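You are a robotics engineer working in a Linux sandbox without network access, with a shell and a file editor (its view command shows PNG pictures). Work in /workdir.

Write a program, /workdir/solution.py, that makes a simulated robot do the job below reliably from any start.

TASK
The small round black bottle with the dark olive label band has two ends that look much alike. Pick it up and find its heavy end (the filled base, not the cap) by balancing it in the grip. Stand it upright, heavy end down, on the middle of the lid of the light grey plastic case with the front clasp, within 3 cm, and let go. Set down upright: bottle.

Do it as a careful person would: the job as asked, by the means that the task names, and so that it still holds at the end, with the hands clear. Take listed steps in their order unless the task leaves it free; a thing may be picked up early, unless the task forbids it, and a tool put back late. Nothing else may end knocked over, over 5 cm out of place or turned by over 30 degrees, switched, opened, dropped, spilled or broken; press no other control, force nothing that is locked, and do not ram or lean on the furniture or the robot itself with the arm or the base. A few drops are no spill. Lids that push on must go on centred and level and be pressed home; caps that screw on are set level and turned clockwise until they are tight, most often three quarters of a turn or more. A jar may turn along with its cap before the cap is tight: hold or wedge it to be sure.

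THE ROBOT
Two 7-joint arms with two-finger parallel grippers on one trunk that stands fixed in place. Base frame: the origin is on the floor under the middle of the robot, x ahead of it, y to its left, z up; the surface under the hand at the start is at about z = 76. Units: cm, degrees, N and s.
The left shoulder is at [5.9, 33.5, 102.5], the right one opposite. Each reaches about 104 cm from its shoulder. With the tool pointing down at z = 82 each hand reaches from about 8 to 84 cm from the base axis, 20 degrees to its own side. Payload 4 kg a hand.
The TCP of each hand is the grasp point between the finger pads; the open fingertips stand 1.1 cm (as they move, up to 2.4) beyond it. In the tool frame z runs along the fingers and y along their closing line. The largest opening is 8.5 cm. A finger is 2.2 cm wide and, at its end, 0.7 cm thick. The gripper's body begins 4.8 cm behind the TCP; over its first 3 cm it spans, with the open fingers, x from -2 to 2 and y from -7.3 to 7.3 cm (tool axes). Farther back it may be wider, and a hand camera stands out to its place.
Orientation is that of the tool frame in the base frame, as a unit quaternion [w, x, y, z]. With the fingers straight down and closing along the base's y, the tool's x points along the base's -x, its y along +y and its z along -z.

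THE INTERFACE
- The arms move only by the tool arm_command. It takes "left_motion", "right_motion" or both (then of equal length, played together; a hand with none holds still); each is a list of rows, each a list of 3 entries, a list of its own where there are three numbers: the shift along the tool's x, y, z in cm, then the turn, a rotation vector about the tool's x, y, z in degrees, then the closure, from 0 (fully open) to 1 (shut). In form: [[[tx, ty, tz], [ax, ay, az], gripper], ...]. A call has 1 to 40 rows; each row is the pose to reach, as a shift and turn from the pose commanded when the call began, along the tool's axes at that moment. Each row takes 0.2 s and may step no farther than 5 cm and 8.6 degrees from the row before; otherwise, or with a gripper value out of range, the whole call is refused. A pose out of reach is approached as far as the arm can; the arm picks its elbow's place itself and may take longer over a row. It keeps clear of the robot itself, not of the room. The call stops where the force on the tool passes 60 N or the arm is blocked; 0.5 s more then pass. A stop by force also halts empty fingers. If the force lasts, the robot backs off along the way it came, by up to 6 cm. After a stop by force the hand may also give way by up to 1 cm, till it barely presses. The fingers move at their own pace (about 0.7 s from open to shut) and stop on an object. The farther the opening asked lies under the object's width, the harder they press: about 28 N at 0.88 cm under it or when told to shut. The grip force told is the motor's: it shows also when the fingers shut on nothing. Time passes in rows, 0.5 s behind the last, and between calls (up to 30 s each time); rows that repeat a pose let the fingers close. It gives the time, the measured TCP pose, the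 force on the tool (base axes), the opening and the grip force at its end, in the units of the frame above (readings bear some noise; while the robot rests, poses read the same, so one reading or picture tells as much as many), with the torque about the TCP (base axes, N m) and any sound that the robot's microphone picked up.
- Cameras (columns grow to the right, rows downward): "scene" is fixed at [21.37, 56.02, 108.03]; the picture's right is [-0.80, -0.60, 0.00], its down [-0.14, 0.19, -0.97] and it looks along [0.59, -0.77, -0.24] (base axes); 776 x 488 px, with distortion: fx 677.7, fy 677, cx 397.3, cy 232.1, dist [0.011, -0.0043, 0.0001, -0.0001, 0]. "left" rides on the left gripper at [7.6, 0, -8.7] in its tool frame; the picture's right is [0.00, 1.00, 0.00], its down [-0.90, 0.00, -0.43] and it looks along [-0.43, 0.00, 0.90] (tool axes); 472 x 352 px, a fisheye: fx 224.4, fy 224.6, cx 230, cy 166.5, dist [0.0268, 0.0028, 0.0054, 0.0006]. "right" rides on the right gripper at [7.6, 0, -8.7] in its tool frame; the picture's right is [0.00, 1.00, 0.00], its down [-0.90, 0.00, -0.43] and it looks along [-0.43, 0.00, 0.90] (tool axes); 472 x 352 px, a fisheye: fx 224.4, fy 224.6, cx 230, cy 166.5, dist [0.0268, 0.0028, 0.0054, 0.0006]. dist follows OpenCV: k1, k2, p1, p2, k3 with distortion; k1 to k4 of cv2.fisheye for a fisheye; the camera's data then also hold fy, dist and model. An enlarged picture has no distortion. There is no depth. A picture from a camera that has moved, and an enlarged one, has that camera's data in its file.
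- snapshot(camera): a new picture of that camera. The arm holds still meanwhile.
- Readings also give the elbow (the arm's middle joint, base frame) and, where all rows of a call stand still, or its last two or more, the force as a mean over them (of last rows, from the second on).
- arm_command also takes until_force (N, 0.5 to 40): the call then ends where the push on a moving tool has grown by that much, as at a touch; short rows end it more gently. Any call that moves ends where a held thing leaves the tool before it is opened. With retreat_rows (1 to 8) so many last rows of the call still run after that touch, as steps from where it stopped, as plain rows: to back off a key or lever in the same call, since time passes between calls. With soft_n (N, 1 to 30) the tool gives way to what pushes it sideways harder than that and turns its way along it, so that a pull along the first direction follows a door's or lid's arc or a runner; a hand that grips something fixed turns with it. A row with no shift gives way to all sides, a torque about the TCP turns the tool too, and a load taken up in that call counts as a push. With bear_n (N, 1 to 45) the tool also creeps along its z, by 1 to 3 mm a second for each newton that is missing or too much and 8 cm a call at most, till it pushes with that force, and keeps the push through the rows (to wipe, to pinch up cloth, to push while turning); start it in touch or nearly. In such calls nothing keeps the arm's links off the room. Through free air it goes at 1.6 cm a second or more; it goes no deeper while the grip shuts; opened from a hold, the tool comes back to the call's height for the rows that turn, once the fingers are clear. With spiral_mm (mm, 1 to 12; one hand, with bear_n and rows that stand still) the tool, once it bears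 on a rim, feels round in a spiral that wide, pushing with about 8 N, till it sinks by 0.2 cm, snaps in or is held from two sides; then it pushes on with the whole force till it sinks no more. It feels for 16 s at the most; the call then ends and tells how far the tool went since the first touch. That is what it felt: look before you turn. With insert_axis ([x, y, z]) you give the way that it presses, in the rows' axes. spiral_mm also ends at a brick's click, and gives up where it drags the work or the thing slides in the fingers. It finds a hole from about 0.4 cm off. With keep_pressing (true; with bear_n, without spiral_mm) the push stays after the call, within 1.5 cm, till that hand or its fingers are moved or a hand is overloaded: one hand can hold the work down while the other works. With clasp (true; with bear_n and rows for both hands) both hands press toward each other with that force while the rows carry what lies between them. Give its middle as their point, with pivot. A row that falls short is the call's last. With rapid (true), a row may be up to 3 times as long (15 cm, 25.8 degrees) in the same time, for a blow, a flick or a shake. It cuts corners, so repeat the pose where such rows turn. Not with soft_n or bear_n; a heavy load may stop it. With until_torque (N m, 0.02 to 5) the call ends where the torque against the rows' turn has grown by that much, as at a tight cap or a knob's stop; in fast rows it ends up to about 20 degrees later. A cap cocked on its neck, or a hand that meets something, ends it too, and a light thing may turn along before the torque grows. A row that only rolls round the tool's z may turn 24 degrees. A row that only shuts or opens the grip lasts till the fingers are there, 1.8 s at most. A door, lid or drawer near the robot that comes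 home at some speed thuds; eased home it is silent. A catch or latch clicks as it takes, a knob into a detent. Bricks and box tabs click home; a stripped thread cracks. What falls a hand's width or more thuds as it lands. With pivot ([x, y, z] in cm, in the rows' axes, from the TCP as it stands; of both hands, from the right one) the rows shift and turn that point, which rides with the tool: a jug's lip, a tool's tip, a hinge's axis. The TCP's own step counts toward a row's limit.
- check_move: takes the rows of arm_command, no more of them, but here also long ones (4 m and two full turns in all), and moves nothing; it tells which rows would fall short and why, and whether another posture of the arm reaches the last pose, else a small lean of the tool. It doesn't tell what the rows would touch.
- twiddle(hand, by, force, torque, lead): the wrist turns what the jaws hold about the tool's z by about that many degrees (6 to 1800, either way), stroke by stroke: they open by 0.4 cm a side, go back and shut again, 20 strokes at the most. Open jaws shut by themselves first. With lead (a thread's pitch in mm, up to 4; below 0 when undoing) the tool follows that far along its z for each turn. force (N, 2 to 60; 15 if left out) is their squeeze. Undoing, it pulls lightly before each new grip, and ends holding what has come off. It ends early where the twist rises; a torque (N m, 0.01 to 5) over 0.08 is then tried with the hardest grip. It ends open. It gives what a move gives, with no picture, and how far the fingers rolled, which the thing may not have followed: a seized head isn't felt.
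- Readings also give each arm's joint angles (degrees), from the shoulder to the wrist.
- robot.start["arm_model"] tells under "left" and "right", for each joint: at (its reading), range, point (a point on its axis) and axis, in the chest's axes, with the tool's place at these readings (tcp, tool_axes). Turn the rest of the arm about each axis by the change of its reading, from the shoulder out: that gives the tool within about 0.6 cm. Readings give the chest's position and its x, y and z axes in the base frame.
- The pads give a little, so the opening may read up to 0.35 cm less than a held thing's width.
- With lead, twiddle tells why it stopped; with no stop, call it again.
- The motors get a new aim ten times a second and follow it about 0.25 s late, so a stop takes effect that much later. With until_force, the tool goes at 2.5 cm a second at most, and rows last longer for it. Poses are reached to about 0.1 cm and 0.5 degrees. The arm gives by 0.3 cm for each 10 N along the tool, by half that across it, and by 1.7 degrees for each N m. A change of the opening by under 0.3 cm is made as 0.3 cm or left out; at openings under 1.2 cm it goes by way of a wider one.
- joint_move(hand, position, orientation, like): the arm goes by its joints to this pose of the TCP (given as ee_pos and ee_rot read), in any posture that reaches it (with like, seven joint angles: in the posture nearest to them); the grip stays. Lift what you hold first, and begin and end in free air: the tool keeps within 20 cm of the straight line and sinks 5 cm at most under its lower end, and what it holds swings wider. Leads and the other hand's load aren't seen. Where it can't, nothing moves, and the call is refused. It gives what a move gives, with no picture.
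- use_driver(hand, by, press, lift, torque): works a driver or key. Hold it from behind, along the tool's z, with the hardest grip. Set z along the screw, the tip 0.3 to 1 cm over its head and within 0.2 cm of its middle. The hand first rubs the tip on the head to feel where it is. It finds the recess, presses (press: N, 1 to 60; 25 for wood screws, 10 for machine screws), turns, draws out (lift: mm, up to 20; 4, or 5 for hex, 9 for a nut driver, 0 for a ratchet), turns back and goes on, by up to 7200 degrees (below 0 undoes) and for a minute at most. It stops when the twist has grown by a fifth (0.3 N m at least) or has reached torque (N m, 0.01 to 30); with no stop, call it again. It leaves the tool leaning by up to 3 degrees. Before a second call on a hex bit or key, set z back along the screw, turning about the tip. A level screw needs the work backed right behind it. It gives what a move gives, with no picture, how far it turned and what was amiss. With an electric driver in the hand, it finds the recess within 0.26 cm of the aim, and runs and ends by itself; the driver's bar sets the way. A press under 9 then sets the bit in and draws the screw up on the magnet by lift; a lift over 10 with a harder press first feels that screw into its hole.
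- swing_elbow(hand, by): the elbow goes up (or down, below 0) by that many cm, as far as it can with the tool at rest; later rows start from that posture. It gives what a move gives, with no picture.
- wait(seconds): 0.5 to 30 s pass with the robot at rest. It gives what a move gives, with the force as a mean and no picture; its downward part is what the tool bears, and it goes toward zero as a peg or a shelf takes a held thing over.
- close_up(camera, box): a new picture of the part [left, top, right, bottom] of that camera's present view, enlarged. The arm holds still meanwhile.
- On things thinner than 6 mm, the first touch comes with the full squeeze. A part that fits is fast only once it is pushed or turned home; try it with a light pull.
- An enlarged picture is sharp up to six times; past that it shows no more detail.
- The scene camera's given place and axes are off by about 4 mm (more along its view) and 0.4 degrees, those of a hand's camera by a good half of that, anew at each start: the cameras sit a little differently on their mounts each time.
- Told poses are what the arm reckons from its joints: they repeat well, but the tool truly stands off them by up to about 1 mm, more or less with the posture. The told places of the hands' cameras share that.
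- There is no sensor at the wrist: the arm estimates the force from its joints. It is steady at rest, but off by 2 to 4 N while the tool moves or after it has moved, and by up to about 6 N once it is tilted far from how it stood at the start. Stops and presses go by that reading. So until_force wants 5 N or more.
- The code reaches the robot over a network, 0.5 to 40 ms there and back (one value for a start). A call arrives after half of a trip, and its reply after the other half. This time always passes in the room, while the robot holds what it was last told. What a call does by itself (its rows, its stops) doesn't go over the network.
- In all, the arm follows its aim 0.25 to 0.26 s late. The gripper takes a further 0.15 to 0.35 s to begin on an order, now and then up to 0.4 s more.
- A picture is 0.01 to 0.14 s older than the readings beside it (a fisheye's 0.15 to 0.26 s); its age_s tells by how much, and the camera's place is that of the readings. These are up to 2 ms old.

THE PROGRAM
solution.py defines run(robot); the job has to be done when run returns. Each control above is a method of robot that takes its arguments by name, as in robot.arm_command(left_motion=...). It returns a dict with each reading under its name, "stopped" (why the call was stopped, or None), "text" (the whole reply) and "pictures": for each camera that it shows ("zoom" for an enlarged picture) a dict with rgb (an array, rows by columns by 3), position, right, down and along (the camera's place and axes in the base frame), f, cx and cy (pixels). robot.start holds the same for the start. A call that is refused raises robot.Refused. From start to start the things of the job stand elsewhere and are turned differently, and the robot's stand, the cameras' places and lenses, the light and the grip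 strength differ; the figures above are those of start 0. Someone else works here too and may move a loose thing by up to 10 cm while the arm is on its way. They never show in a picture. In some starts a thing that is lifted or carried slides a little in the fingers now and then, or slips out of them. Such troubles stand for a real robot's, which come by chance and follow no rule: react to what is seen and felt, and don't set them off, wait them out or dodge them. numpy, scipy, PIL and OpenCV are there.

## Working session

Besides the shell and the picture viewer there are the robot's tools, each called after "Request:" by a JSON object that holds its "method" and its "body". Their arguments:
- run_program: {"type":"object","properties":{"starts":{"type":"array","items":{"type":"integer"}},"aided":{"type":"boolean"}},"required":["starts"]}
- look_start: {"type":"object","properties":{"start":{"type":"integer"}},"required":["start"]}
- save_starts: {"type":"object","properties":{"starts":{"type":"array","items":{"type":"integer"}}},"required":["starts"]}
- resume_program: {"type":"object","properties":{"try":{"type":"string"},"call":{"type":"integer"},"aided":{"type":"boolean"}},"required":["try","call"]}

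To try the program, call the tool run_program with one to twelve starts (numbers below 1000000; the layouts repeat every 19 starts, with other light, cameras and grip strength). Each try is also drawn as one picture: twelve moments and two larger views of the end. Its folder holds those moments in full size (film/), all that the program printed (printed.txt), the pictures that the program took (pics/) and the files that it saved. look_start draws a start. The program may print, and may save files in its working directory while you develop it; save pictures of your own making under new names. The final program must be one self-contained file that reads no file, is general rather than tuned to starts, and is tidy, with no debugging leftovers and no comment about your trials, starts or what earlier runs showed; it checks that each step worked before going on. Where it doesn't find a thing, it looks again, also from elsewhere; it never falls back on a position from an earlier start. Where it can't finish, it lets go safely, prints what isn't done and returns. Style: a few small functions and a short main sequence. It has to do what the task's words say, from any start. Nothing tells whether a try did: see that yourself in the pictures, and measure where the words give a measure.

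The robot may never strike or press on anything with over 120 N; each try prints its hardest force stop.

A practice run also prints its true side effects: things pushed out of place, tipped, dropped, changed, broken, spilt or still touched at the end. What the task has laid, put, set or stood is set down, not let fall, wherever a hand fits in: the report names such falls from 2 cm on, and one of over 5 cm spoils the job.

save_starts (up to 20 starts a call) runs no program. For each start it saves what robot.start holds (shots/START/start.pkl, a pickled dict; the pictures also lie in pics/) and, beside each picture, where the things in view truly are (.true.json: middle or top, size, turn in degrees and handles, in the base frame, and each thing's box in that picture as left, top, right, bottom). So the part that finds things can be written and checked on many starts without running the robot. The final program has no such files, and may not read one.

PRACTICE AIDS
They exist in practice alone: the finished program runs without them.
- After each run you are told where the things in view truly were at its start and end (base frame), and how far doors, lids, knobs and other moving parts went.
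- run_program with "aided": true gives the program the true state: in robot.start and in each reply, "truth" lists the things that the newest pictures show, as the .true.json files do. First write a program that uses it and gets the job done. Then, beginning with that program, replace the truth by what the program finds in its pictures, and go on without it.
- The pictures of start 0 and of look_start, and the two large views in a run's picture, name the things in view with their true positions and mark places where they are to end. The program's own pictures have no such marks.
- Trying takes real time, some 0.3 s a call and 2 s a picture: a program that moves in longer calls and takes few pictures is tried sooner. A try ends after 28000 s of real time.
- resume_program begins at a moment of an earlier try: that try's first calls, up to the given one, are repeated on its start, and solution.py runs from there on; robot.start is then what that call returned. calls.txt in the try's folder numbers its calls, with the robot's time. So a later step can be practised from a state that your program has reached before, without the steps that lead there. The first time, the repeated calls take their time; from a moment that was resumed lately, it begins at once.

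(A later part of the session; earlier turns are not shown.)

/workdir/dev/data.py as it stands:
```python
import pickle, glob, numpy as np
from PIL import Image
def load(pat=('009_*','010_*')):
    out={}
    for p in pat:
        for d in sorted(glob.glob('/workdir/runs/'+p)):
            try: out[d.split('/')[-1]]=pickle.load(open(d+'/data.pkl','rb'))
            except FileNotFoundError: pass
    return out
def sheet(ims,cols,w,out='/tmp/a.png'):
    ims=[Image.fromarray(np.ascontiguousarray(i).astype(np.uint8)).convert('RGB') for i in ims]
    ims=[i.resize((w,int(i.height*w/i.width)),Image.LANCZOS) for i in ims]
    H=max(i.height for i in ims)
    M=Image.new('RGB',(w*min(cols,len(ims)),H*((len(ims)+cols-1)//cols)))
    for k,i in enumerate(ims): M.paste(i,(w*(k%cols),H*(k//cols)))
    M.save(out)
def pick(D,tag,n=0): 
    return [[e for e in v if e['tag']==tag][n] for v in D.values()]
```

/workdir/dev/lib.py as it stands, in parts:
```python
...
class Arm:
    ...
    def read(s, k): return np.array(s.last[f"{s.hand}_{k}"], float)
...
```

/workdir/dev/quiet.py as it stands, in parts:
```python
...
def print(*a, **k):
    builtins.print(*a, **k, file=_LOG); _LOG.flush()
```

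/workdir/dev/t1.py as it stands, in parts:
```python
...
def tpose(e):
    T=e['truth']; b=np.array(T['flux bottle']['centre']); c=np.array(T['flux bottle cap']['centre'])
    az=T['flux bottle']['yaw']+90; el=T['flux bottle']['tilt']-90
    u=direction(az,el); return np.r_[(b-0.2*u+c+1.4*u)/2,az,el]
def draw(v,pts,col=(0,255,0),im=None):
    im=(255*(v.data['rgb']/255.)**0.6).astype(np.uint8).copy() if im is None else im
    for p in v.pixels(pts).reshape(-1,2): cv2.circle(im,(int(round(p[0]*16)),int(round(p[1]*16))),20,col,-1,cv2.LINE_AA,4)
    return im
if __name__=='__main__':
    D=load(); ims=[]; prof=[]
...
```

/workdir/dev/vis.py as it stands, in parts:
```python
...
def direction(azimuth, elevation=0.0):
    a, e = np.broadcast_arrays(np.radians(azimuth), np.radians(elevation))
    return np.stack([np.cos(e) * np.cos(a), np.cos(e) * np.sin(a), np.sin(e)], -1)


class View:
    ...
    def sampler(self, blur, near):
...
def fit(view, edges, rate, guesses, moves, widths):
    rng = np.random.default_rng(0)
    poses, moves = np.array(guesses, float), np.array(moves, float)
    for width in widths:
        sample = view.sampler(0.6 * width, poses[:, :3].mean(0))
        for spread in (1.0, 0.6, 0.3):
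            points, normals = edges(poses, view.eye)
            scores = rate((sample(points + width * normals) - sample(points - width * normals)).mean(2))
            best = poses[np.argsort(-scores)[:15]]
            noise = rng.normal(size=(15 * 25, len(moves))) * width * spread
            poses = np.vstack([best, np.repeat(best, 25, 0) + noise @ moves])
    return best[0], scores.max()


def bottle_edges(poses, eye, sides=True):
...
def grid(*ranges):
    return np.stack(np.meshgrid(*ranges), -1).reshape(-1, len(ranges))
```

View /tmp/a.png

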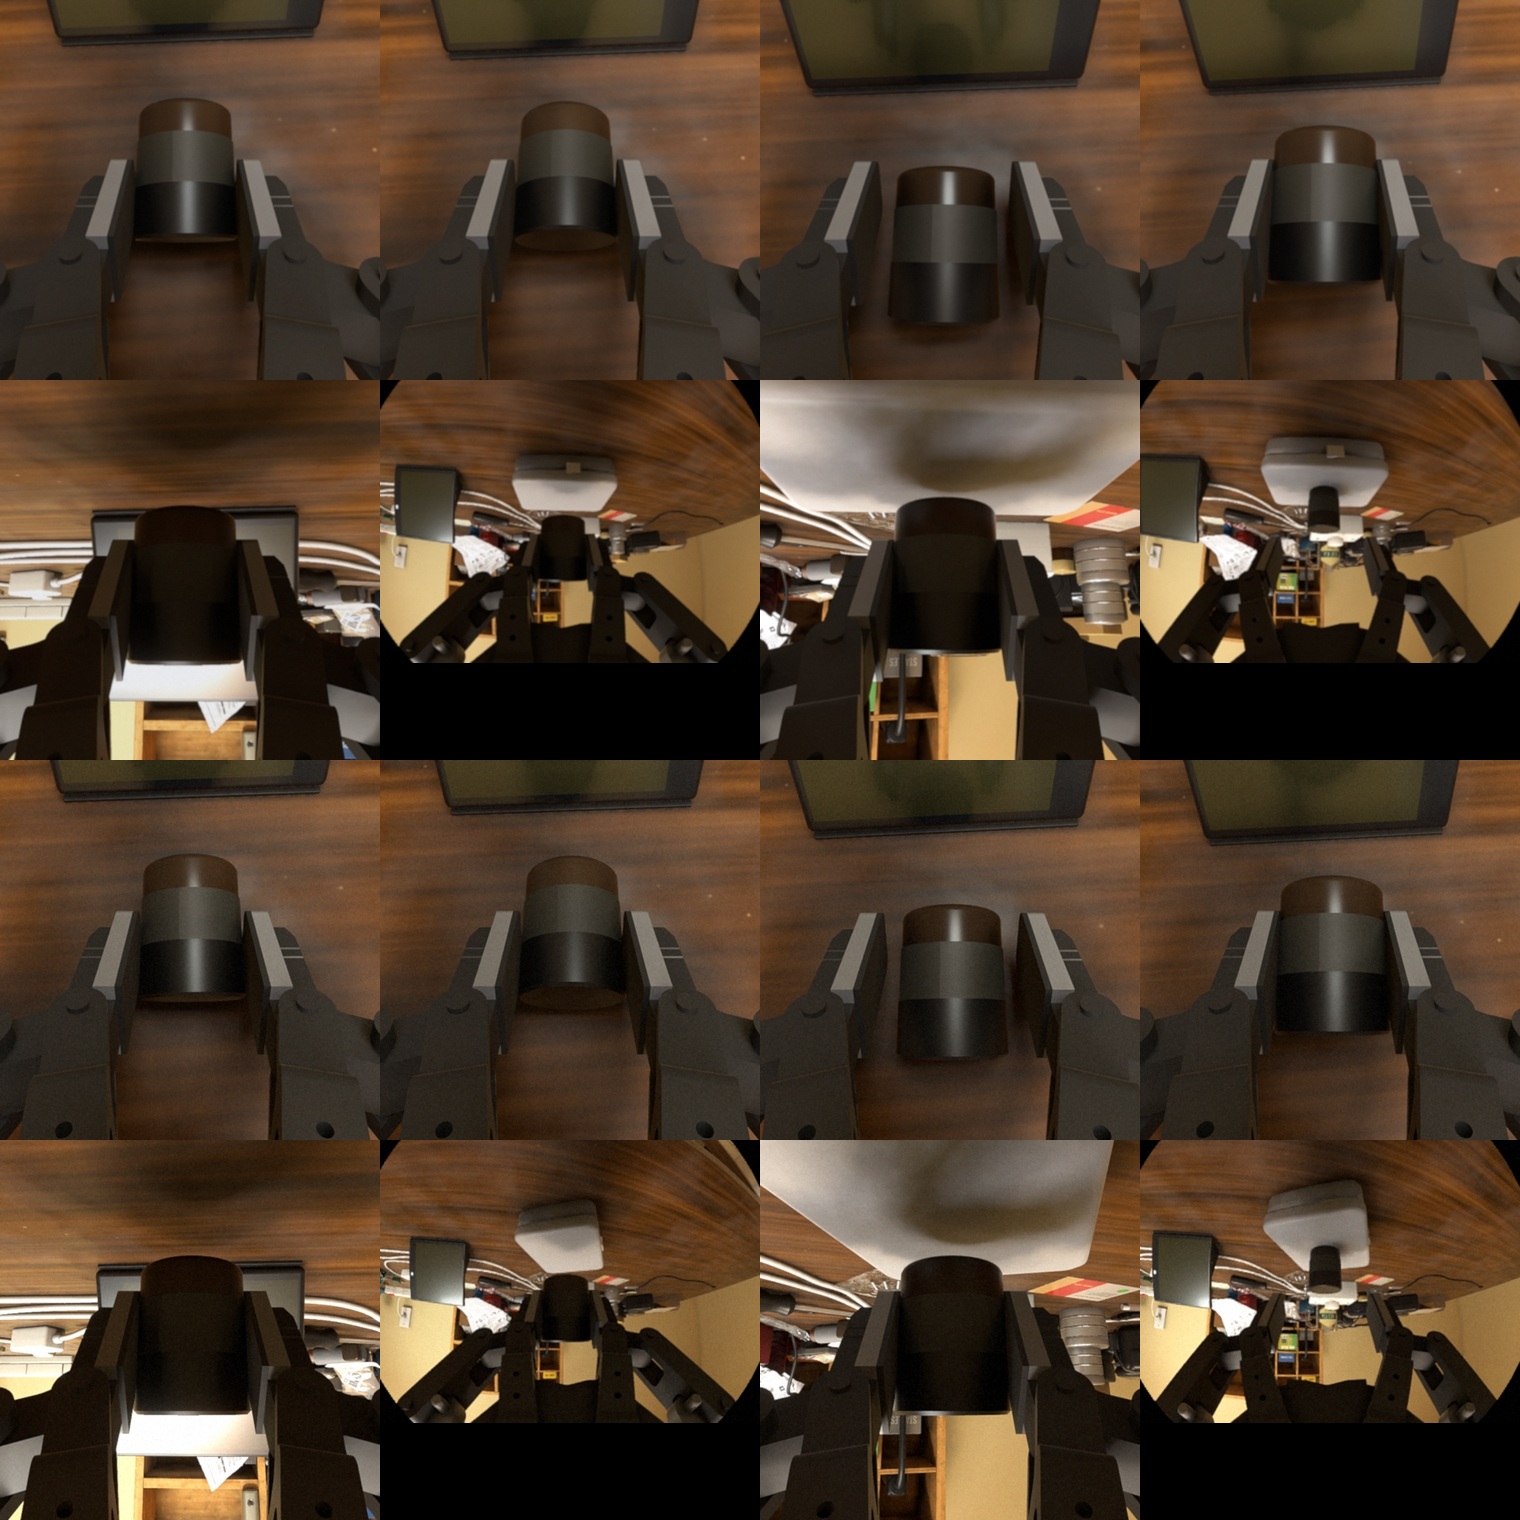

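```bash
cd /workdir/dev; cat > t2.py <<'E'
from t1 import *
D=load()
def mk(e):
    def edges(P,eye):
        # P: dx,dy,dz,(yin,yout,ztip,zroot)
        t=np.linspace(0.12,0.88,8)
        yi,yo,zt,zr=[P[:,k,None] for k in (3,4,5,6)]; one=np.ones_like(t)
        pts=[];ns=[]
        for s in (-1,1):
            for y,z,n in ((yi*one,zr+(zt-zr)*t,[0,s,0]),(yo*one,zr+(zt-zr)*t,[0,-s,0]),(yi+(yo-yi)*t,zt*one,[0,0,-1]),(yi+(yo-yi)*t,zr*one,[0,0,1])):
                p=np.stack([1.1+0*y,s*(y+e['width']/2),z],-1)+P[:,None,:3]; pts.append(p); ns.append(np.broadcast_to(n,p.shape))
        pts=np.stack(pts,1); ns=np.stack(ns,1)
        return e['pos']+pts@e['R'].T, ns@e['R'].T
    return edges
def rate(st): return np.exp(np.log(np.clip(st.mean(-1),0.0,0.6)+0.02).mean(1))
import vis
def fit2(view,edges,rate,poses,moves,widths,near):
    rng=np.random.default_rng(0); poses=np.array(poses,float)
    for width in widths:
        sample=view.sampler(0.6*width,near)
        for spread in (1,1,.6,.6,.3,.3):
            p,n=edges(poses,view.eye); sc=rate((sample(p+width*n)-sample(p-width*n)).mean(2))
            best=poses[np.argsort(-sc)[:15]]
            poses=np.vstack([best,np.repeat(best,25,0)+(rng.normal(size=(375,len(moves)))*width*spread)@moves])
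    return best[0],sc.max()
if __name__=='__main__':
  ims=[]
  for tag,zt in (('pads',0.6),('near',1.5),('regrip',1.7)):
    out=[]
    for name,E in D.items():
        e=[x for x in E if x['tag']==tag][0]; v=View(e['pic'])
        g=grid([0],np.arange(-.5,.51,.1),np.arange(-.6,.61,.1),[0.15],[0.7],[zt],[zt-3.6]); g[:,5:]+=g[:,2:3]; g[:,2]=0
        p,s=fit2(v,mk(e),rate,g,np.eye(7)[[1,3,4,5,6]],(0.15,0.08,0.04),e['pos']); out.append(np.r_[p[[1,3,4,5,6]],s,e['width']])
        if len(out)<5: ims.append(draw(v,mk(e)(p[None],0)[0]))
    print(tag); print(np.array(out)); print(np.mean(out,0))
  sheet(ims,4,400)
E
python t2.py
```

```text
pads
[[-0.15  0.08  0.58  0.7  -2.7   0.48  8.53]
 [-0.11  0.34  0.87  0.63 -2.81  0.32  8.51]
 [ 0.13  0.1   0.58  0.37 -2.99  0.53  8.51]
 [ 0.04  0.35  0.88  0.98 -2.62  0.53  8.53]
 [ 0.02  0.31  0.84  1.8  -2.49  0.49  8.53]
 [-0.02  0.19  0.71  1.02 -2.43  0.44  8.52]
 [ 0.41  0.43  0.96  1.18 -2.47  0.46  8.51]
 [ 0.    0.28  0.83  0.98 -2.55  0.46  8.5 ]
 [ 0.17  0.21  0.72  1.07 -2.4   0.51  8.51]
 [-0.16  0.17  0.67  1.06 -2.38  0.52  8.51]
 [ 0.03  0.29  0.81  0.72 -2.67  0.34  8.52]
 [-0.22  0.14  0.64  0.81 -2.62  0.54  8.52]]
[ 0.01  0.24  0.76  0.94 -2.59  0.47  8.52]
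near
[[-0.15  0.09  0.59  1.45 -1.85  0.46  5.51]
 [-0.14  0.27  0.81  1.64 -1.88  0.44  5.52]
 [ 0.17  0.12  0.59  1.25 -2.07  0.47  5.52]
 [ 0.05  0.32  0.83  1.89 -1.67  0.46  5.51]
 [ 0.03  0.25  0.78  1.9  -1.61  0.45  5.52]
 [-0.02  0.19  0.7   1.92 -1.51  0.44  5.53]
 [ 0.41  0.37  0.91  2.15 -1.48  0.45  5.51]
 [ 0.    0.23  0.76  1.83 -1.66  0.43  5.54]
 [ 0.16  0.24  0.74  2.08 -1.39  0.44  5.51]
 [-0.15  0.17  0.67  1.94 -1.47  0.46  5.52]
 [ 0.03  0.23  0.77  1.78 -1.7   0.45  5.52]
 [-0.23  0.16  0.67  1.66 -1.73  0.45  5.52]]
[ 0.01  0.22  0.73  1.79 -1.67  0.45  5.52]
regrip
[[-0.16  0.09  0.59  1.73 -1.6   0.42  4.25]
 [-0.14  0.27  0.8   1.94 -1.61  0.42  4.2 ]
 [ 0.15  0.12  0.62  1.42 -1.88  0.46  4.21]
 [ 0.06  0.29  0.82  2.23 -1.35  0.45  4.22]
 [ 0.06  0.24  0.74  2.06 -1.41  0.44  4.24]
 [-0.01  0.2   0.71  2.2  -1.25  0.41  4.23]
 [ 0.39  0.33  0.87  2.42 -1.2   0.44  4.22]
 [-0.    0.21  0.74  2.04 -1.43  0.4   4.25]
 [ 0.16  0.2   0.71  2.24 -1.21  0.45  4.22]
 [-0.18  0.18  0.69  2.16 -1.25  0.43  4.2 ]
 [ 0.06  0.23  0.75  1.93 -1.52  0.43  4.2 ]
 [-0.23  0.15  0.66  1.96 -1.42  0.41  3.88]]
[ 0.01  0.21  0.73  2.03 -1.43  0.43  4.19]
```

View /tmp/a.png

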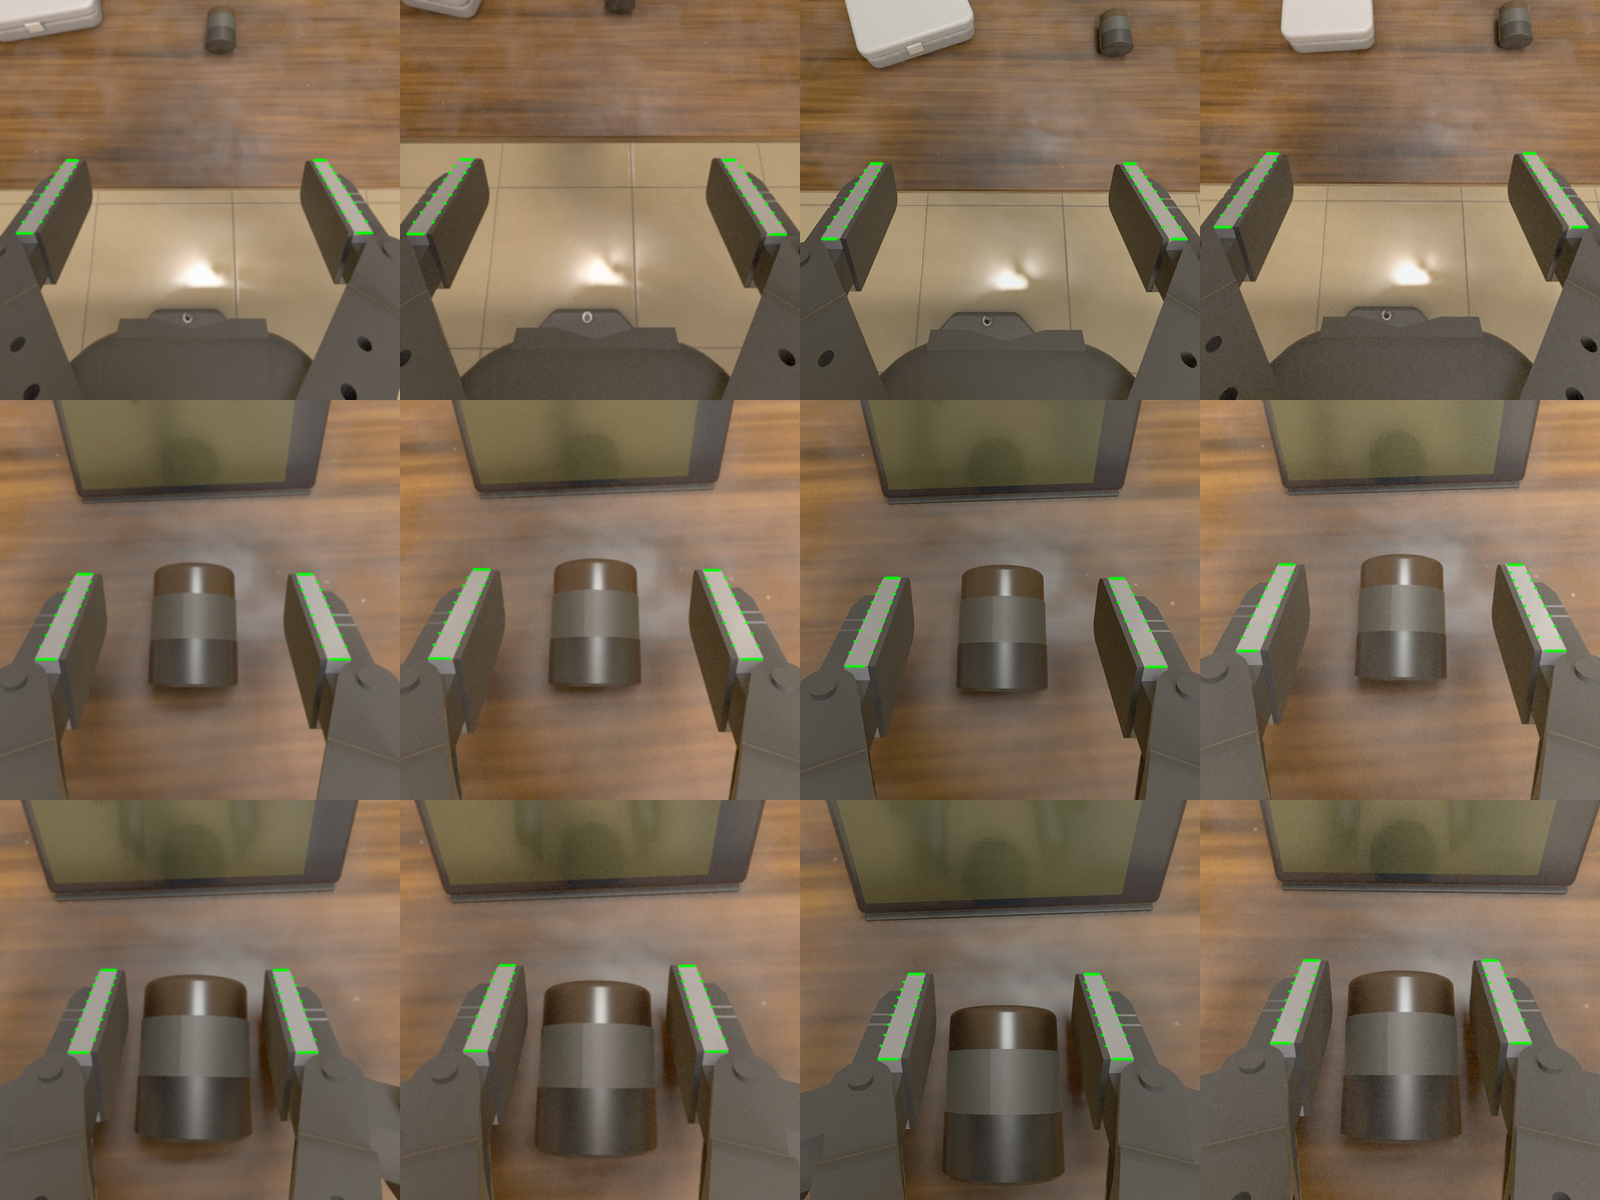

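```bash
cd /workdir/dev; cat > t3.py <<'E'
from t2 import *
def calib(e,zt):
    v=View(e['pic'])
    g=grid(np.arange(-.6,.61,.15),np.arange(-.6,.61,.15),np.arange(-.6,.61,.15),[0.21],[0.73],[zt],[zt-3.48])
    p,s=fit2(v,mk(e),rate,g,np.eye(7)[:3],(0.15,0.08,0.04),e['pos']); return p[:3],s
if __name__=='__main__':
  S={}; errs=[]
  for name,E in D.items():
    g=lambda t:[x for x in E if x['tag']==t][0]
    a,sa=calib(g('pads'),0.89); b,sb=calib(g('near'),1.80); c,sc=calib(g('regrip'),2.04)
    S[name]=b; row=[]
    for tag in ('hover','near','regrip'):
        e=g(tag); v=View(e['pic'],-e['R']@a); t=tpose(e)
        G=grid(np.arange(-1,1.1,.25),np.arange(-1,1.1,.25),[0],np.arange(-20,21,10),[0])+np.r_[t[:2],77.67,0,0]
        p,s=fit(v,bottle_edges,rate_contrast,G,np.diag([1,1,1,25,25])[[0,1,3]],(0.25,0.12,0.06))
        row+=list((p-t)[[0,1,3]])
    errs.append(row)
    print(name,a,b,c,np.array([sa,sb]),np.array(row))
  print(np.mean(errs,0),np.std(errs,0))
  pickle.dump(S,open('/tmp/S.pkl','wb'))
E
python t3.py
```

```text
009_start0 [-0.2  -0.16  0.08] [-0.29 -0.15  0.11] [-0.3  -0.17  0.17] [0.48 0.45] [ 0.02  0.01 -1.12  0.03  0.02 -0.42 -0.01  0.01  0.17]
009_start13 [ 0.17 -0.11 -0.4 ] [ 0.11 -0.13 -0.31] [ 0.15 -0.14 -0.34] [0.27 0.44] [ 0.    0.13 -0.47  0.05  0.09 -0.26  0.01  0.07 -0.32]
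010_start21 [-0.21  0.15 -0.22] [-0.26  0.17 -0.12] [-0.31  0.16 -0.12] [0.52 0.46] [ 0.09 -0.01 -0.33  0.05  0.01 -0.79 -0.01 -0.02 -0.18]
010_start23 [ 0.19  0.03 -0.2 ] [ 0.19  0.04 -0.19] [ 0.18  0.06 -0.12] [0.53 0.46] [ 0.13 -0.11 -0.79  0.11 -0.09 -0.79  0.09 -0.11  0.6 ]
010_start24 [ 0.14  0.02 -0.06] [ 0.07  0.03 -0.01] [ 0.03  0.06 -0.02] [0.29 0.45] [-0.01  0.06  0.04 -0.01  0.09 -0.07 -0.02  0.02  0.85]
010_start25 [-0.04 -0.02  0.2 ] [-0.07 -0.02  0.23] [-0.02 -0.02  0.22] [0.44 0.43] [ 0.07 -0.1  -0.39  0.06 -0.1  -0.91  0.08 -0.11 -0.17]
010_start26 [ 0.3   0.4  -0.17] [ 0.27  0.42 -0.1 ] [ 0.26  0.37 -0.06] [0.46 0.45] [ 0.04  0.1  -0.69  0.07  0.1  -0.68  0.05  0.05  0.43]
010_start27 [ 0.12 -0.   -0.08] [ 0.03  0.01 -0.02] [ 0.03 -0.   -0.03] [0.47 0.43] [-0.02  0.02 -0.45  0.02  0.02 -0.53  0.04 -0.03  0.01]
010_start28 [-0.    0.18  0.2 ] [0.04 0.15 0.23] [-0.05  0.17  0.29] [0.51 0.44] [ 0.15  0.07 -0.52  0.07  0.1  -0.06  0.01  0.04  0.54]
010_start29 [-0.06 -0.16  0.27] [-0.12 -0.16  0.34] [-0.11 -0.18  0.31] [0.52 0.46] [ 0.    0.04 -0.13 -0.04  0.06 -1.03 -0.08  0.08 -0.18]
010_start30 [ 0.1   0.02 -0.18] [ 0.03  0.04 -0.06] [-0.03  0.07 -0.06] [0.24 0.45] [-0.02  0.06  0.36  0.    0.02 -0.57 -0.04  0.04 -0.44]
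010_start31 [-0.11 -0.23  0.08] [-0.16 -0.23  0.13] [-0.19 -0.24  0.24] [0.53 0.45] [ 0.04 -0.07 -0.91  0.01 -0.02  0.58  0.03  0.    0.34]
[ 0.04  0.01 -0.45  0.03  0.02 -0.46  0.01  0.    0.14] [0.05 0.07 0.39 0.04 0.07 0.43 0.05 0.06 0.39]
```

```bash
cd /workdir/dev; cat > t4.py <<'E'
from t3 import *
S=pickle.load(open('/tmp/S.pkl','rb'))
import functools
res=[]
for name,E in D.items():
    for i,e in enumerate(E):
        if e['tag']!='pinch': continue
        e2=E[i+1]; t=tpose(e); t2=tpose(e2); row=[t2[4]-t[4],t2[2]-t[2]]
        h=direction(t[3]); 
        for sides in (False,True):
            ed=functools.partial(bottle_edges,sides=sides)
            v=View(e['pic'],-e['R']@S[name]); v2=View(e2['pic'],-e['R']@S[name])
            moves=np.array([np.r_[h,0,0],[0,0,1,0,0],[0,0,0,0,25]])
            G=np.r_[t[:2],77.67,t[3],0]+grid(np.arange(-.5,.51,.1),[0],[0])@moves
            p0,s0=fit(v,ed,rate_contrast,G,moves[:1],(0.12,0.06))
            p,s=fit(v,ed,rate_contrast,G,moves,(0.12,0.06))
            G=p0+grid(np.arange(-.9,.91,.15),np.arange(0,1.3,.2),np.arange(-1.2,1.21,.15))@moves
            p2,s2=fit(v2,ed,rate_contrast,G,moves,(0.2,0.12,0.06))
            row+=[(p0-t)[:3]@h,p[4],p2[4],p2[2]-p[2],s0,s2]
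        res.append(row)
res=np.array(res); print(res[np.argsort(res[:,0])])
for o in (2,8):
    d=res[:,o+2]-res[:,o+1]-res[:,0]; d2=res[:,o+2]-res[:,0]; print(d.mean(),d.std(),d2.mean(),d2.std(),(res[:,o+3]-res[:,1]).std(),res[:,o].mean(),res[:,o].std())
E
python t4.py
```

```text
Traceback (most recent call last):
  File "/workdir/dev/t4.py", line 15, in <module>
    p0,s0=fit(v,ed,rate_contrast,G,moves[:1],(0.12,0.06))
          ~~~^^^^^^^^^^^^^^^^^^^^^^^^^^^^^^^^^^^^^^^^^^^^
  File "/workdir/dev/vis.py", line 59, in fit
    poses = np.vstack([best, np.repeat(best, 25, 0) + noise @ moves])
                             ~~~~~~~~~~~~~~~~~~~~~~~^~~~~~~~~~~~~~~
ValueError: operands could not be broadcast together with shapes (275,5) (375,5) 
```

```bash
cd /workdir/dev; python - <<'E'
import pickle,glob,numpy as np,json
np.set_printoptions(precision=1,suppress=True,linewidth=200)
for i in range(19):
    s=pickle.load(open(f'/workdir/shots/{i}/start.pkl','rb'))
    T={}
    for f in glob.glob(f'/workdir/shots/{i}/pics/*.true.json'):
        j=json.load(open(f)); j=j if isinstance(j,list) else j.get('things',j)
        for t in j: T[t['name']]=t
    print(i,s['left_ee_pos'],s['left_ee_rot'],s['right_ee_pos'],s['right_ee_rot'],s['chest position'],T['flux bottle']['centre'],T['socket set case']['centre'],T['socket set case']['yaw'])
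    if i==0:
        for k,t in T.items(): print('   ',k,t['centre'],t['size'])
E
```

```text
0 [50.15, 21.01, 102.56] [0.0, 0.0, 1.0, 0.0] [56.96, -26.18, 95.2] [0.0, 0.0, 1.0, 0.0] [-0.0, -0.0, 102.48] [68.1, -6.6, 77.6] [72.8, 14.0, 78.0] -79.0
    flux bottle [68.1, -6.6, 77.6] [3.3, 3.3, 4.0]
    socket set case [72.8, 14.0, 78.0] [12.4, 9.4, 4.0]
    flux bottle cap [66.5, -6.5, 77.7] [3.4, 3.4, 1.6]
    desk display [77.0, -7.0, 81.0] [11.2, 6.3, 10.1]Traceback (most recent call last):
  File "<stdin>", line 11, in <module>
KeyError: 'size'
```

```bash
cd /workdir/dev; python - <<'E'
import re
s=open('vis.py').read()
s=s.replace("rng.normal(size=(15 * 25, len(moves)))","rng.normal(size=(len(best) * 25, len(moves)))")
open('vis.py','w').write(s)
E
python t4.py; python - <<'E'
import pickle,glob,numpy as np,json
np.set_printoptions(precision=1,suppress=True,linewidth=200)
for i in range(19):
    s=pickle.load(open(f'/workdir/shots/{i}/start.pkl','rb'))
    T={}
    for f in glob.glob(f'/workdir/shots/{i}/pics/*.true.json'):
        j=json.load(open(f)); j=j if isinstance(j,list) else j.get('things',j)
        for t in j: T[t['name']]=t
    print(i,s['left_ee_pos'],s['left_ee_rot'],s['right_ee_pos'],s['right_ee_rot'],s['chest position'],T['flux bottle']['centre'],T['socket set case']['centre'],T['socket set case']['yaw'])
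E
```

```text
[[-23.     0.72  -0.06  -3.68 -28.01   1.     0.59   0.4   -0.06  -3.18 -26.48   0.81   0.54   0.48]
 [-23.     0.72   0.04  -2.44 -23.88   0.41   0.56   0.35   0.04  -0.12 -23.63   0.47   0.54   0.37]
 [-20.     0.65   0.07  -4.43 -21.79  -0.08   0.55   0.42   0.07  -1.56 -24.04   0.5    0.62   0.5 ]
 [-19.     0.55   0.11  -0.06  10.45  -0.5    0.51   0.26   0.11   3.7  -17.26   0.48   0.4    0.33]
 [-19.     0.81   0.09  -4.28 -19.46  -0.22   0.54   0.49   0.09  -0.33 -23.7    1.01   0.54   0.55]
 [-19.     0.71   0.    -3.75 -18.99  -0.29   0.58   0.43   0.01  -2.47 -22.81   0.74   0.57   0.49]
 [-19.     0.55   0.14   2.24  18.88  -0.39   0.46   0.28   0.14   2.82 -26.37   2.37   0.35   0.3 ]
 [-18.     0.56  -0.04  -2.1   12.69  -0.83   0.54   0.29  -0.04  -1.8  -19.95   0.73   0.64   0.48]
 [-17.     0.63   0.04  -2.86  14.35  -0.85   0.62   0.31   0.04  -3.05 -20.13   0.66   0.68   0.53]
 [-17.     0.78  -0.03  -3.63 -18.28   0.15   0.52   0.47  -0.03  -4.72 -19.9    0.33   0.53   0.58]
 [-17.     0.63   0.08  -2.37  16.13  -0.86   0.61   0.3    0.08  -2.8  -18.46   0.54   0.69   0.39]
 [-10.     1.    -0.01  -0.42  -6.53   0.13   0.51   0.47  -0.01  -0.97 -13.96   1.24   0.49   0.53]
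 [ -9.     0.91   0.07  -1.3  -12.3    1.14   0.56   0.48   0.07  -2.01 -11.42   0.97   0.62   0.57]
 [ -9.     0.91   0.09  -4.01 -12.72   0.7    0.54   0.52   0.09  -2.61 -11.4    0.94   0.61   0.59]
 [ -9.     1.01   0.01  -1.44 -12.82   1.15   0.51   0.49   0.01  -1.98 -13.38   1.21   0.51   0.55]
 [ -8.     0.97   0.1   -4.83 -10.26   0.64   0.54   0.51   0.1   -1.4   -9.5    1.03   0.6    0.52]
 [ -4.     1.01  -0.08  -1.65  -6.18   1.18   0.54   0.55  -0.08  -1.37  -5.4    1.11   0.59   0.62]
 [ -4.     1.06  -0.06  -1.7   -8.3    1.24   0.53   0.54  -0.06  -2.87  -7.67   1.1    0.57   0.64]
 [ -3.     1.02  -0.05  -2.69  -6.31   1.14   0.51   0.51  -0.05  -2.81  -5.3    1.09   0.61   0.62]
 [ -3.     1.12   0.09   0.89  -2.74   1.05   0.55   0.51   0.08  -0.45 -14.72   1.66   0.4    0.33]
 [ -2.     1.13  -0.04  -1.11  -4.29   1.26   0.55   0.56  -0.04  -1.47  -3.81   1.22   0.62   0.65]
 [  0.     1.25  -0.01  -6.35   0.49   0.73   0.65   0.74  -0.01  -3.91   0.22   0.97   0.5    0.59]
 [  0.     1.15  -0.01  -0.92  -0.25   1.1    0.79   0.83  -0.01  -3.11   0.     0.97   0.5    0.64]
 [  0.     1.15  -0.04  -0.45   0.94   1.11   0.64   0.74  -0.04  -1.47   6.27   1.15   0.45   0.42]
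 [  0.     1.2   -0.05  -5.12  -0.01   0.72   0.54   0.69  -0.04  -8.41  -1.79   0.52   0.39   0.54]
 [  0.     1.25   0.03  -1.09   0.75   1.11   0.67   0.72   0.03  -7.86   2.97   0.65   0.37   0.46]
 [  0.     1.25   0.11  -1.23  -1.33   1.07   0.65   0.76   0.11  -1.75  -5.85   1.37   0.48   0.5 ]
 [  0.     1.1    0.07  -1.71  -2.41   1.15   0.48   0.47   0.01   0.19  -9.67   1.79   0.33   0.37]
 [  0.     1.25   0.03   0.86   0.96   1.18   0.81   0.86   0.02  -1.3    0.4    1.18   0.43   0.63]
 [  0.     1.25   0.07   0.12   0.64   1.16   0.69   0.72   0.06  -2.13   0.83   1.12   0.48   0.6 ]
 [  0.     1.2    0.02   0.25   0.76   1.18   0.83   0.87   0.01  -1.77   0.9    1.19   0.47   0.61]
 [  0.     1.2    0.06  -3.05   0.1    1.11   0.64   0.67   0.06  -3.72   2.14   1.12   0.49   0.51]
 [  0.     1.15  -0.02  -0.1   -0.28   1.07   0.74   0.78  -0.02   0.46   0.11   1.17   0.41   0.54]
 [  0.     1.25  -0.12   0.09   1.38   1.18   0.7    0.75  -0.12   0.79   3.19   1.11   0.48   0.55]
 [  0.     1.25  -0.01  -5.07  -0.83   0.88   0.62   0.75   0.01  -9.23   2.19   0.61   0.39   0.57]
 [  0.     1.15  -0.03  -4.97   1.34   0.77   0.63   0.72  -0.03  -6.74   2.17   0.59   0.36   0.53]
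 [  0.     1.2   -0.04  -0.37   0.76   1.09   0.79   0.82  -0.04  -0.75   1.94   1.09   0.48   0.59]
 [  2.     1.17   0.06  -0.29   1.5    1.15   0.81   0.86   0.06  -4.65  -3.05   1.15   0.55   0.56]
 [  2.     1.17   0.11  -3.6    1.65   0.83   0.61   0.68   0.11  -1.44  -6.91   1.59   0.46   0.49]
 [  3.     1.13   0.06  -1.66   2.66   1.05   0.76   0.82   0.06  -4.74   3.3    0.98   0.49   0.59]
 [  4.     1.19   0.06  -0.01   2.44   1.1    0.71   0.76   0.06  -0.47   0.66   1.24   0.5    0.43]
 [  6.     0.96   0.03  -0.87   7.21   0.97   0.75   0.79   0.03   0.27   9.29   0.94   0.46   0.46]
 [  7.     1.07   0.12  -0.95   6.1    0.96   0.69   0.74   0.11  -1.27   9.66   1.31   0.46   0.52]
 [ 11.     0.91  -0.01  -3.35  11.38   0.85   0.67   0.72  -0.01  -5.03  12.19   0.5    0.43   0.55]
 [ 19.     0.6    0.06  -0.82  23.15   1.44   0.82   0.42   0.06  -4.38  21.7    1.17   0.54   0.38]]
4.955503817665573 10.366743752112743 3.0385814355518286 10.61946145962716 0.4866105356215921 0.02514508843699268 0.06042979200512714
0.787978947161034 4.9352194621995285 -1.5203818321530356 3.6651630907528454 0.39618308874369224 0.023393128731256776 0.059093754662063715
0 [50.15, 21.01, 102.56] [0.0, 0.0, 1.0, 0.0] [56.96, -26.18, 95.2] [0.0, 0.0, 1.0, 0.0] [-0.0, -0.0, 102.48] [68.1, -6.6, 77.6] [72.8, 14.0, 78.0] -79.0
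1 [51.55, 17.24, 104.4] [0.0, -0.001, 1.0, 0.0] [55.06, -28.47, 95.86] [0.0, 0.0, 1.0, 0.0] [-0.01, -0.0, 102.48] [63.1, -11.6, 77.6] [66.3, 8.6, 78.0] -106.0
2 [51.22, 18.26, 98.63] [0.001, 0.0, 1.0, -0.001] [48.36, -24.76, 105.98] [0.001, 0.0, 1.0, 0.0] [-0.01, 0.01, 102.5] [68.1, -16.6, 77.6] [70.2, 6.2, 78.0] -69.0
3 [50.12, 20.99, 105.77] [0.0, 0.0, 1.0, 0.0] [51.87, -16.18, 99.4] [0.0, 0.0, 1.0, 0.0] [-0.01, -0.01, 102.49] [63.1, -6.6, 77.6] [67.4, 14.6, 78.0] -63.0
4 [52.05, 15.63, 97.19] [0.0, 0.0, 1.0, 0.0] [49.66, -22.15, 104.84] [0.001, 0.0, 1.0, 0.0] [-0.0, 0.0, 102.5] [68.1, -16.6, 77.6] [71.4, 3.9, 78.0] -176.0
5 [50.23, 20.77, 96.81] [0.0, 0.0, 1.0, 0.0] [51.65, -16.95, 101.84] [0.0, 0.001, 1.0, 0.0] [-0.0, -0.0, 102.49] [73.1, -6.6, 77.6] [73.2, 13.7, 78.0] -151.0
6 [51.26, 17.98, 95.11] [0.0, 0.0, 1.0, 0.0] [47.91, -25.69, 102.11] [0.001, 0.001, 1.0, 0.0] [-0.0, -0.01, 102.48] [68.1, -16.6, 77.6] [68.1, 4.6, 78.0] 128.0
7 [51.93, 15.77, 99.63] [0.0, 0.0, 1.0, -0.002] [47.79, -25.92, 103.56] [0.001, 0.001, 1.0, 0.0] [-0.0, -0.0, 102.49] [63.1, -11.6, 77.6] [66.0, 11.0, 78.0] 103.0
8 [49.09, 23.31, 102.57] [0.0, 0.0, 1.0, 0.0] [47.95, -25.51, 99.34] [0.0, 0.0, 1.0, 0.0] [0.01, 0.0, 102.47] [68.1, -11.6, 77.6] [72.4, 11.1, 78.0] 61.0
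9 [50.82, 19.21, 98.72] [0.0, 0.0, 1.0, 0.0] [53.26, -24.38, 99.73] [0.0, -0.001, 1.0, 0.0] [0.01, 0.01, 102.47] [68.1, -16.6, 77.6] [71.5, 6.3, 78.0] -95.0
10 [48.47, 24.69, 102.59] [-0.001, -0.001, 1.0, 0.0] [55.51, -29.23, 97.84] [0.001, -0.001, 1.0, 0.002] [-0.02, 0.0, 102.49] [68.1, -11.6, 77.6] [69.0, 8.4, 78.0] 141.0
11 [51.65, 16.83, 102.98] [0.001, 0.0, 1.0, 0.0] [50.86, -19.12, 104.15] [0.0, 0.0, 1.0, 0.0] [-0.01, 0.0, 102.49] [73.1, -11.6, 77.6] [76.9, 8.2, 78.0] 159.0
12 [53.88, 32.12, 97.46] [0.0, 0.0, 1.0, 0.0] [44.2, -12.72, 104.98] [0.001, 0.001, 1.0, 0.001] [-0.01, -0.01, 102.47] [68.1, -6.6, 77.6] [72.2, 14.3, 78.0] -101.0
13 [50.19, 20.85, 103.95] [0.0, -0.001, 1.0, 0.0] [54.56, -23.31, 95.48] [0.0, 0.0, 1.0, 0.0] [0.01, 0.0, 102.47] [73.1, -6.6, 77.6] [76.8, 13.5, 78.0] -14.0
14 [51.43, 17.36, 100.9] [-0.002, -0.001, 1.0, -0.001] [51.55, -17.33, 101.53] [0.001, 0.001, 1.0, 0.001] [-0.0, -0.02, 102.48] [73.1, -11.6, 77.6] [74.5, 10.5, 78.0] 9.0
15 [50.9, 18.87, 101.43] [0.0, 0.001, 1.0, 0.0] [49.91, -21.52, 102.03] [0.0, -0.001, 1.0, 0.0] [-0.01, -0.01, 102.49] [73.1, -6.6, 77.6] [74.5, 13.4, 78.0] 120.0
16 [43.78, 13.99, 104.92] [0.0, 0.0, 1.0, 0.0] [46.04, -28.78, 104.14] [0.0, 0.0, 1.0, 0.001] [0.01, -0.0, 102.48] [63.1, -16.6, 77.6] [68.6, 4.4, 78.0] -81.0
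17 [49.09, 23.32, 104.68] [0.0, 0.0, 1.0, 0.0] [52.62, -13.87, 96.03] [0.001, -0.001, 1.0, 0.0] [-0.0, -0.01, 102.48] [73.1, -6.6, 77.6] [73.7, 15.5, 78.0] -85.0
18 [51.55, 17.12, 99.3] [0.0, 0.0, 1.0, 0.0] [47.72, -26.09, 103.97] [0.0, 0.001, 1.0, 0.0] [-0.01, -0.0, 102.46] [73.1, -11.6, 77.6] [75.6, 11.3, 78.0] 19.0
```

```bash
cd /workdir/dev; cat > t5.py <<'E'
from t3 import *
S=pickle.load(open('/tmp/S.pkl','rb'))
ims=[]
for name in ['010_start21','010_start28','010_start30']:
    E=D[name]
    for i,e in enumerate(E):
        if e['tag'] in('pinch','lifted') and len([1 for x in E[:i] if x['tag']=='lifted'])<2:
            v=View(e['pic'],-e['R']@S[name]); t=tpose(e)
            ims.append(draw(v,bottle_edges(t[None],v.eye)[0])[90:420,70:400]); print(t)
sheet(ims,4,400)
E
python t5.py
```

```text
[ 67.9  -16.58  77.64  -3.    -1.  ]
[ 67.82 -16.54  78.26   1.   -18.  ]
[ 67.9  -16.58  77.64  -3.    -1.  ]
[ 67.9  -16.48  78.89  -3.    -1.  ]
[ 68.   -16.58  77.7   -3.     0.  ]
[ 67.82 -16.63  78.26   2.   -18.  ]
[ 67.9  -16.78  77.64  -3.    -1.  ]
[ 67.94 -16.79  78.55  -4.    10.  ]
[ 73.   -11.59  77.7   -4.     0.  ]
[ 73.   -11.58  78.72  -3.    -3.  ]
[ 73.   -11.58  77.64  -3.    -1.  ]
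[ 73.   -11.58  78.79  -3.    -1.  ]
```

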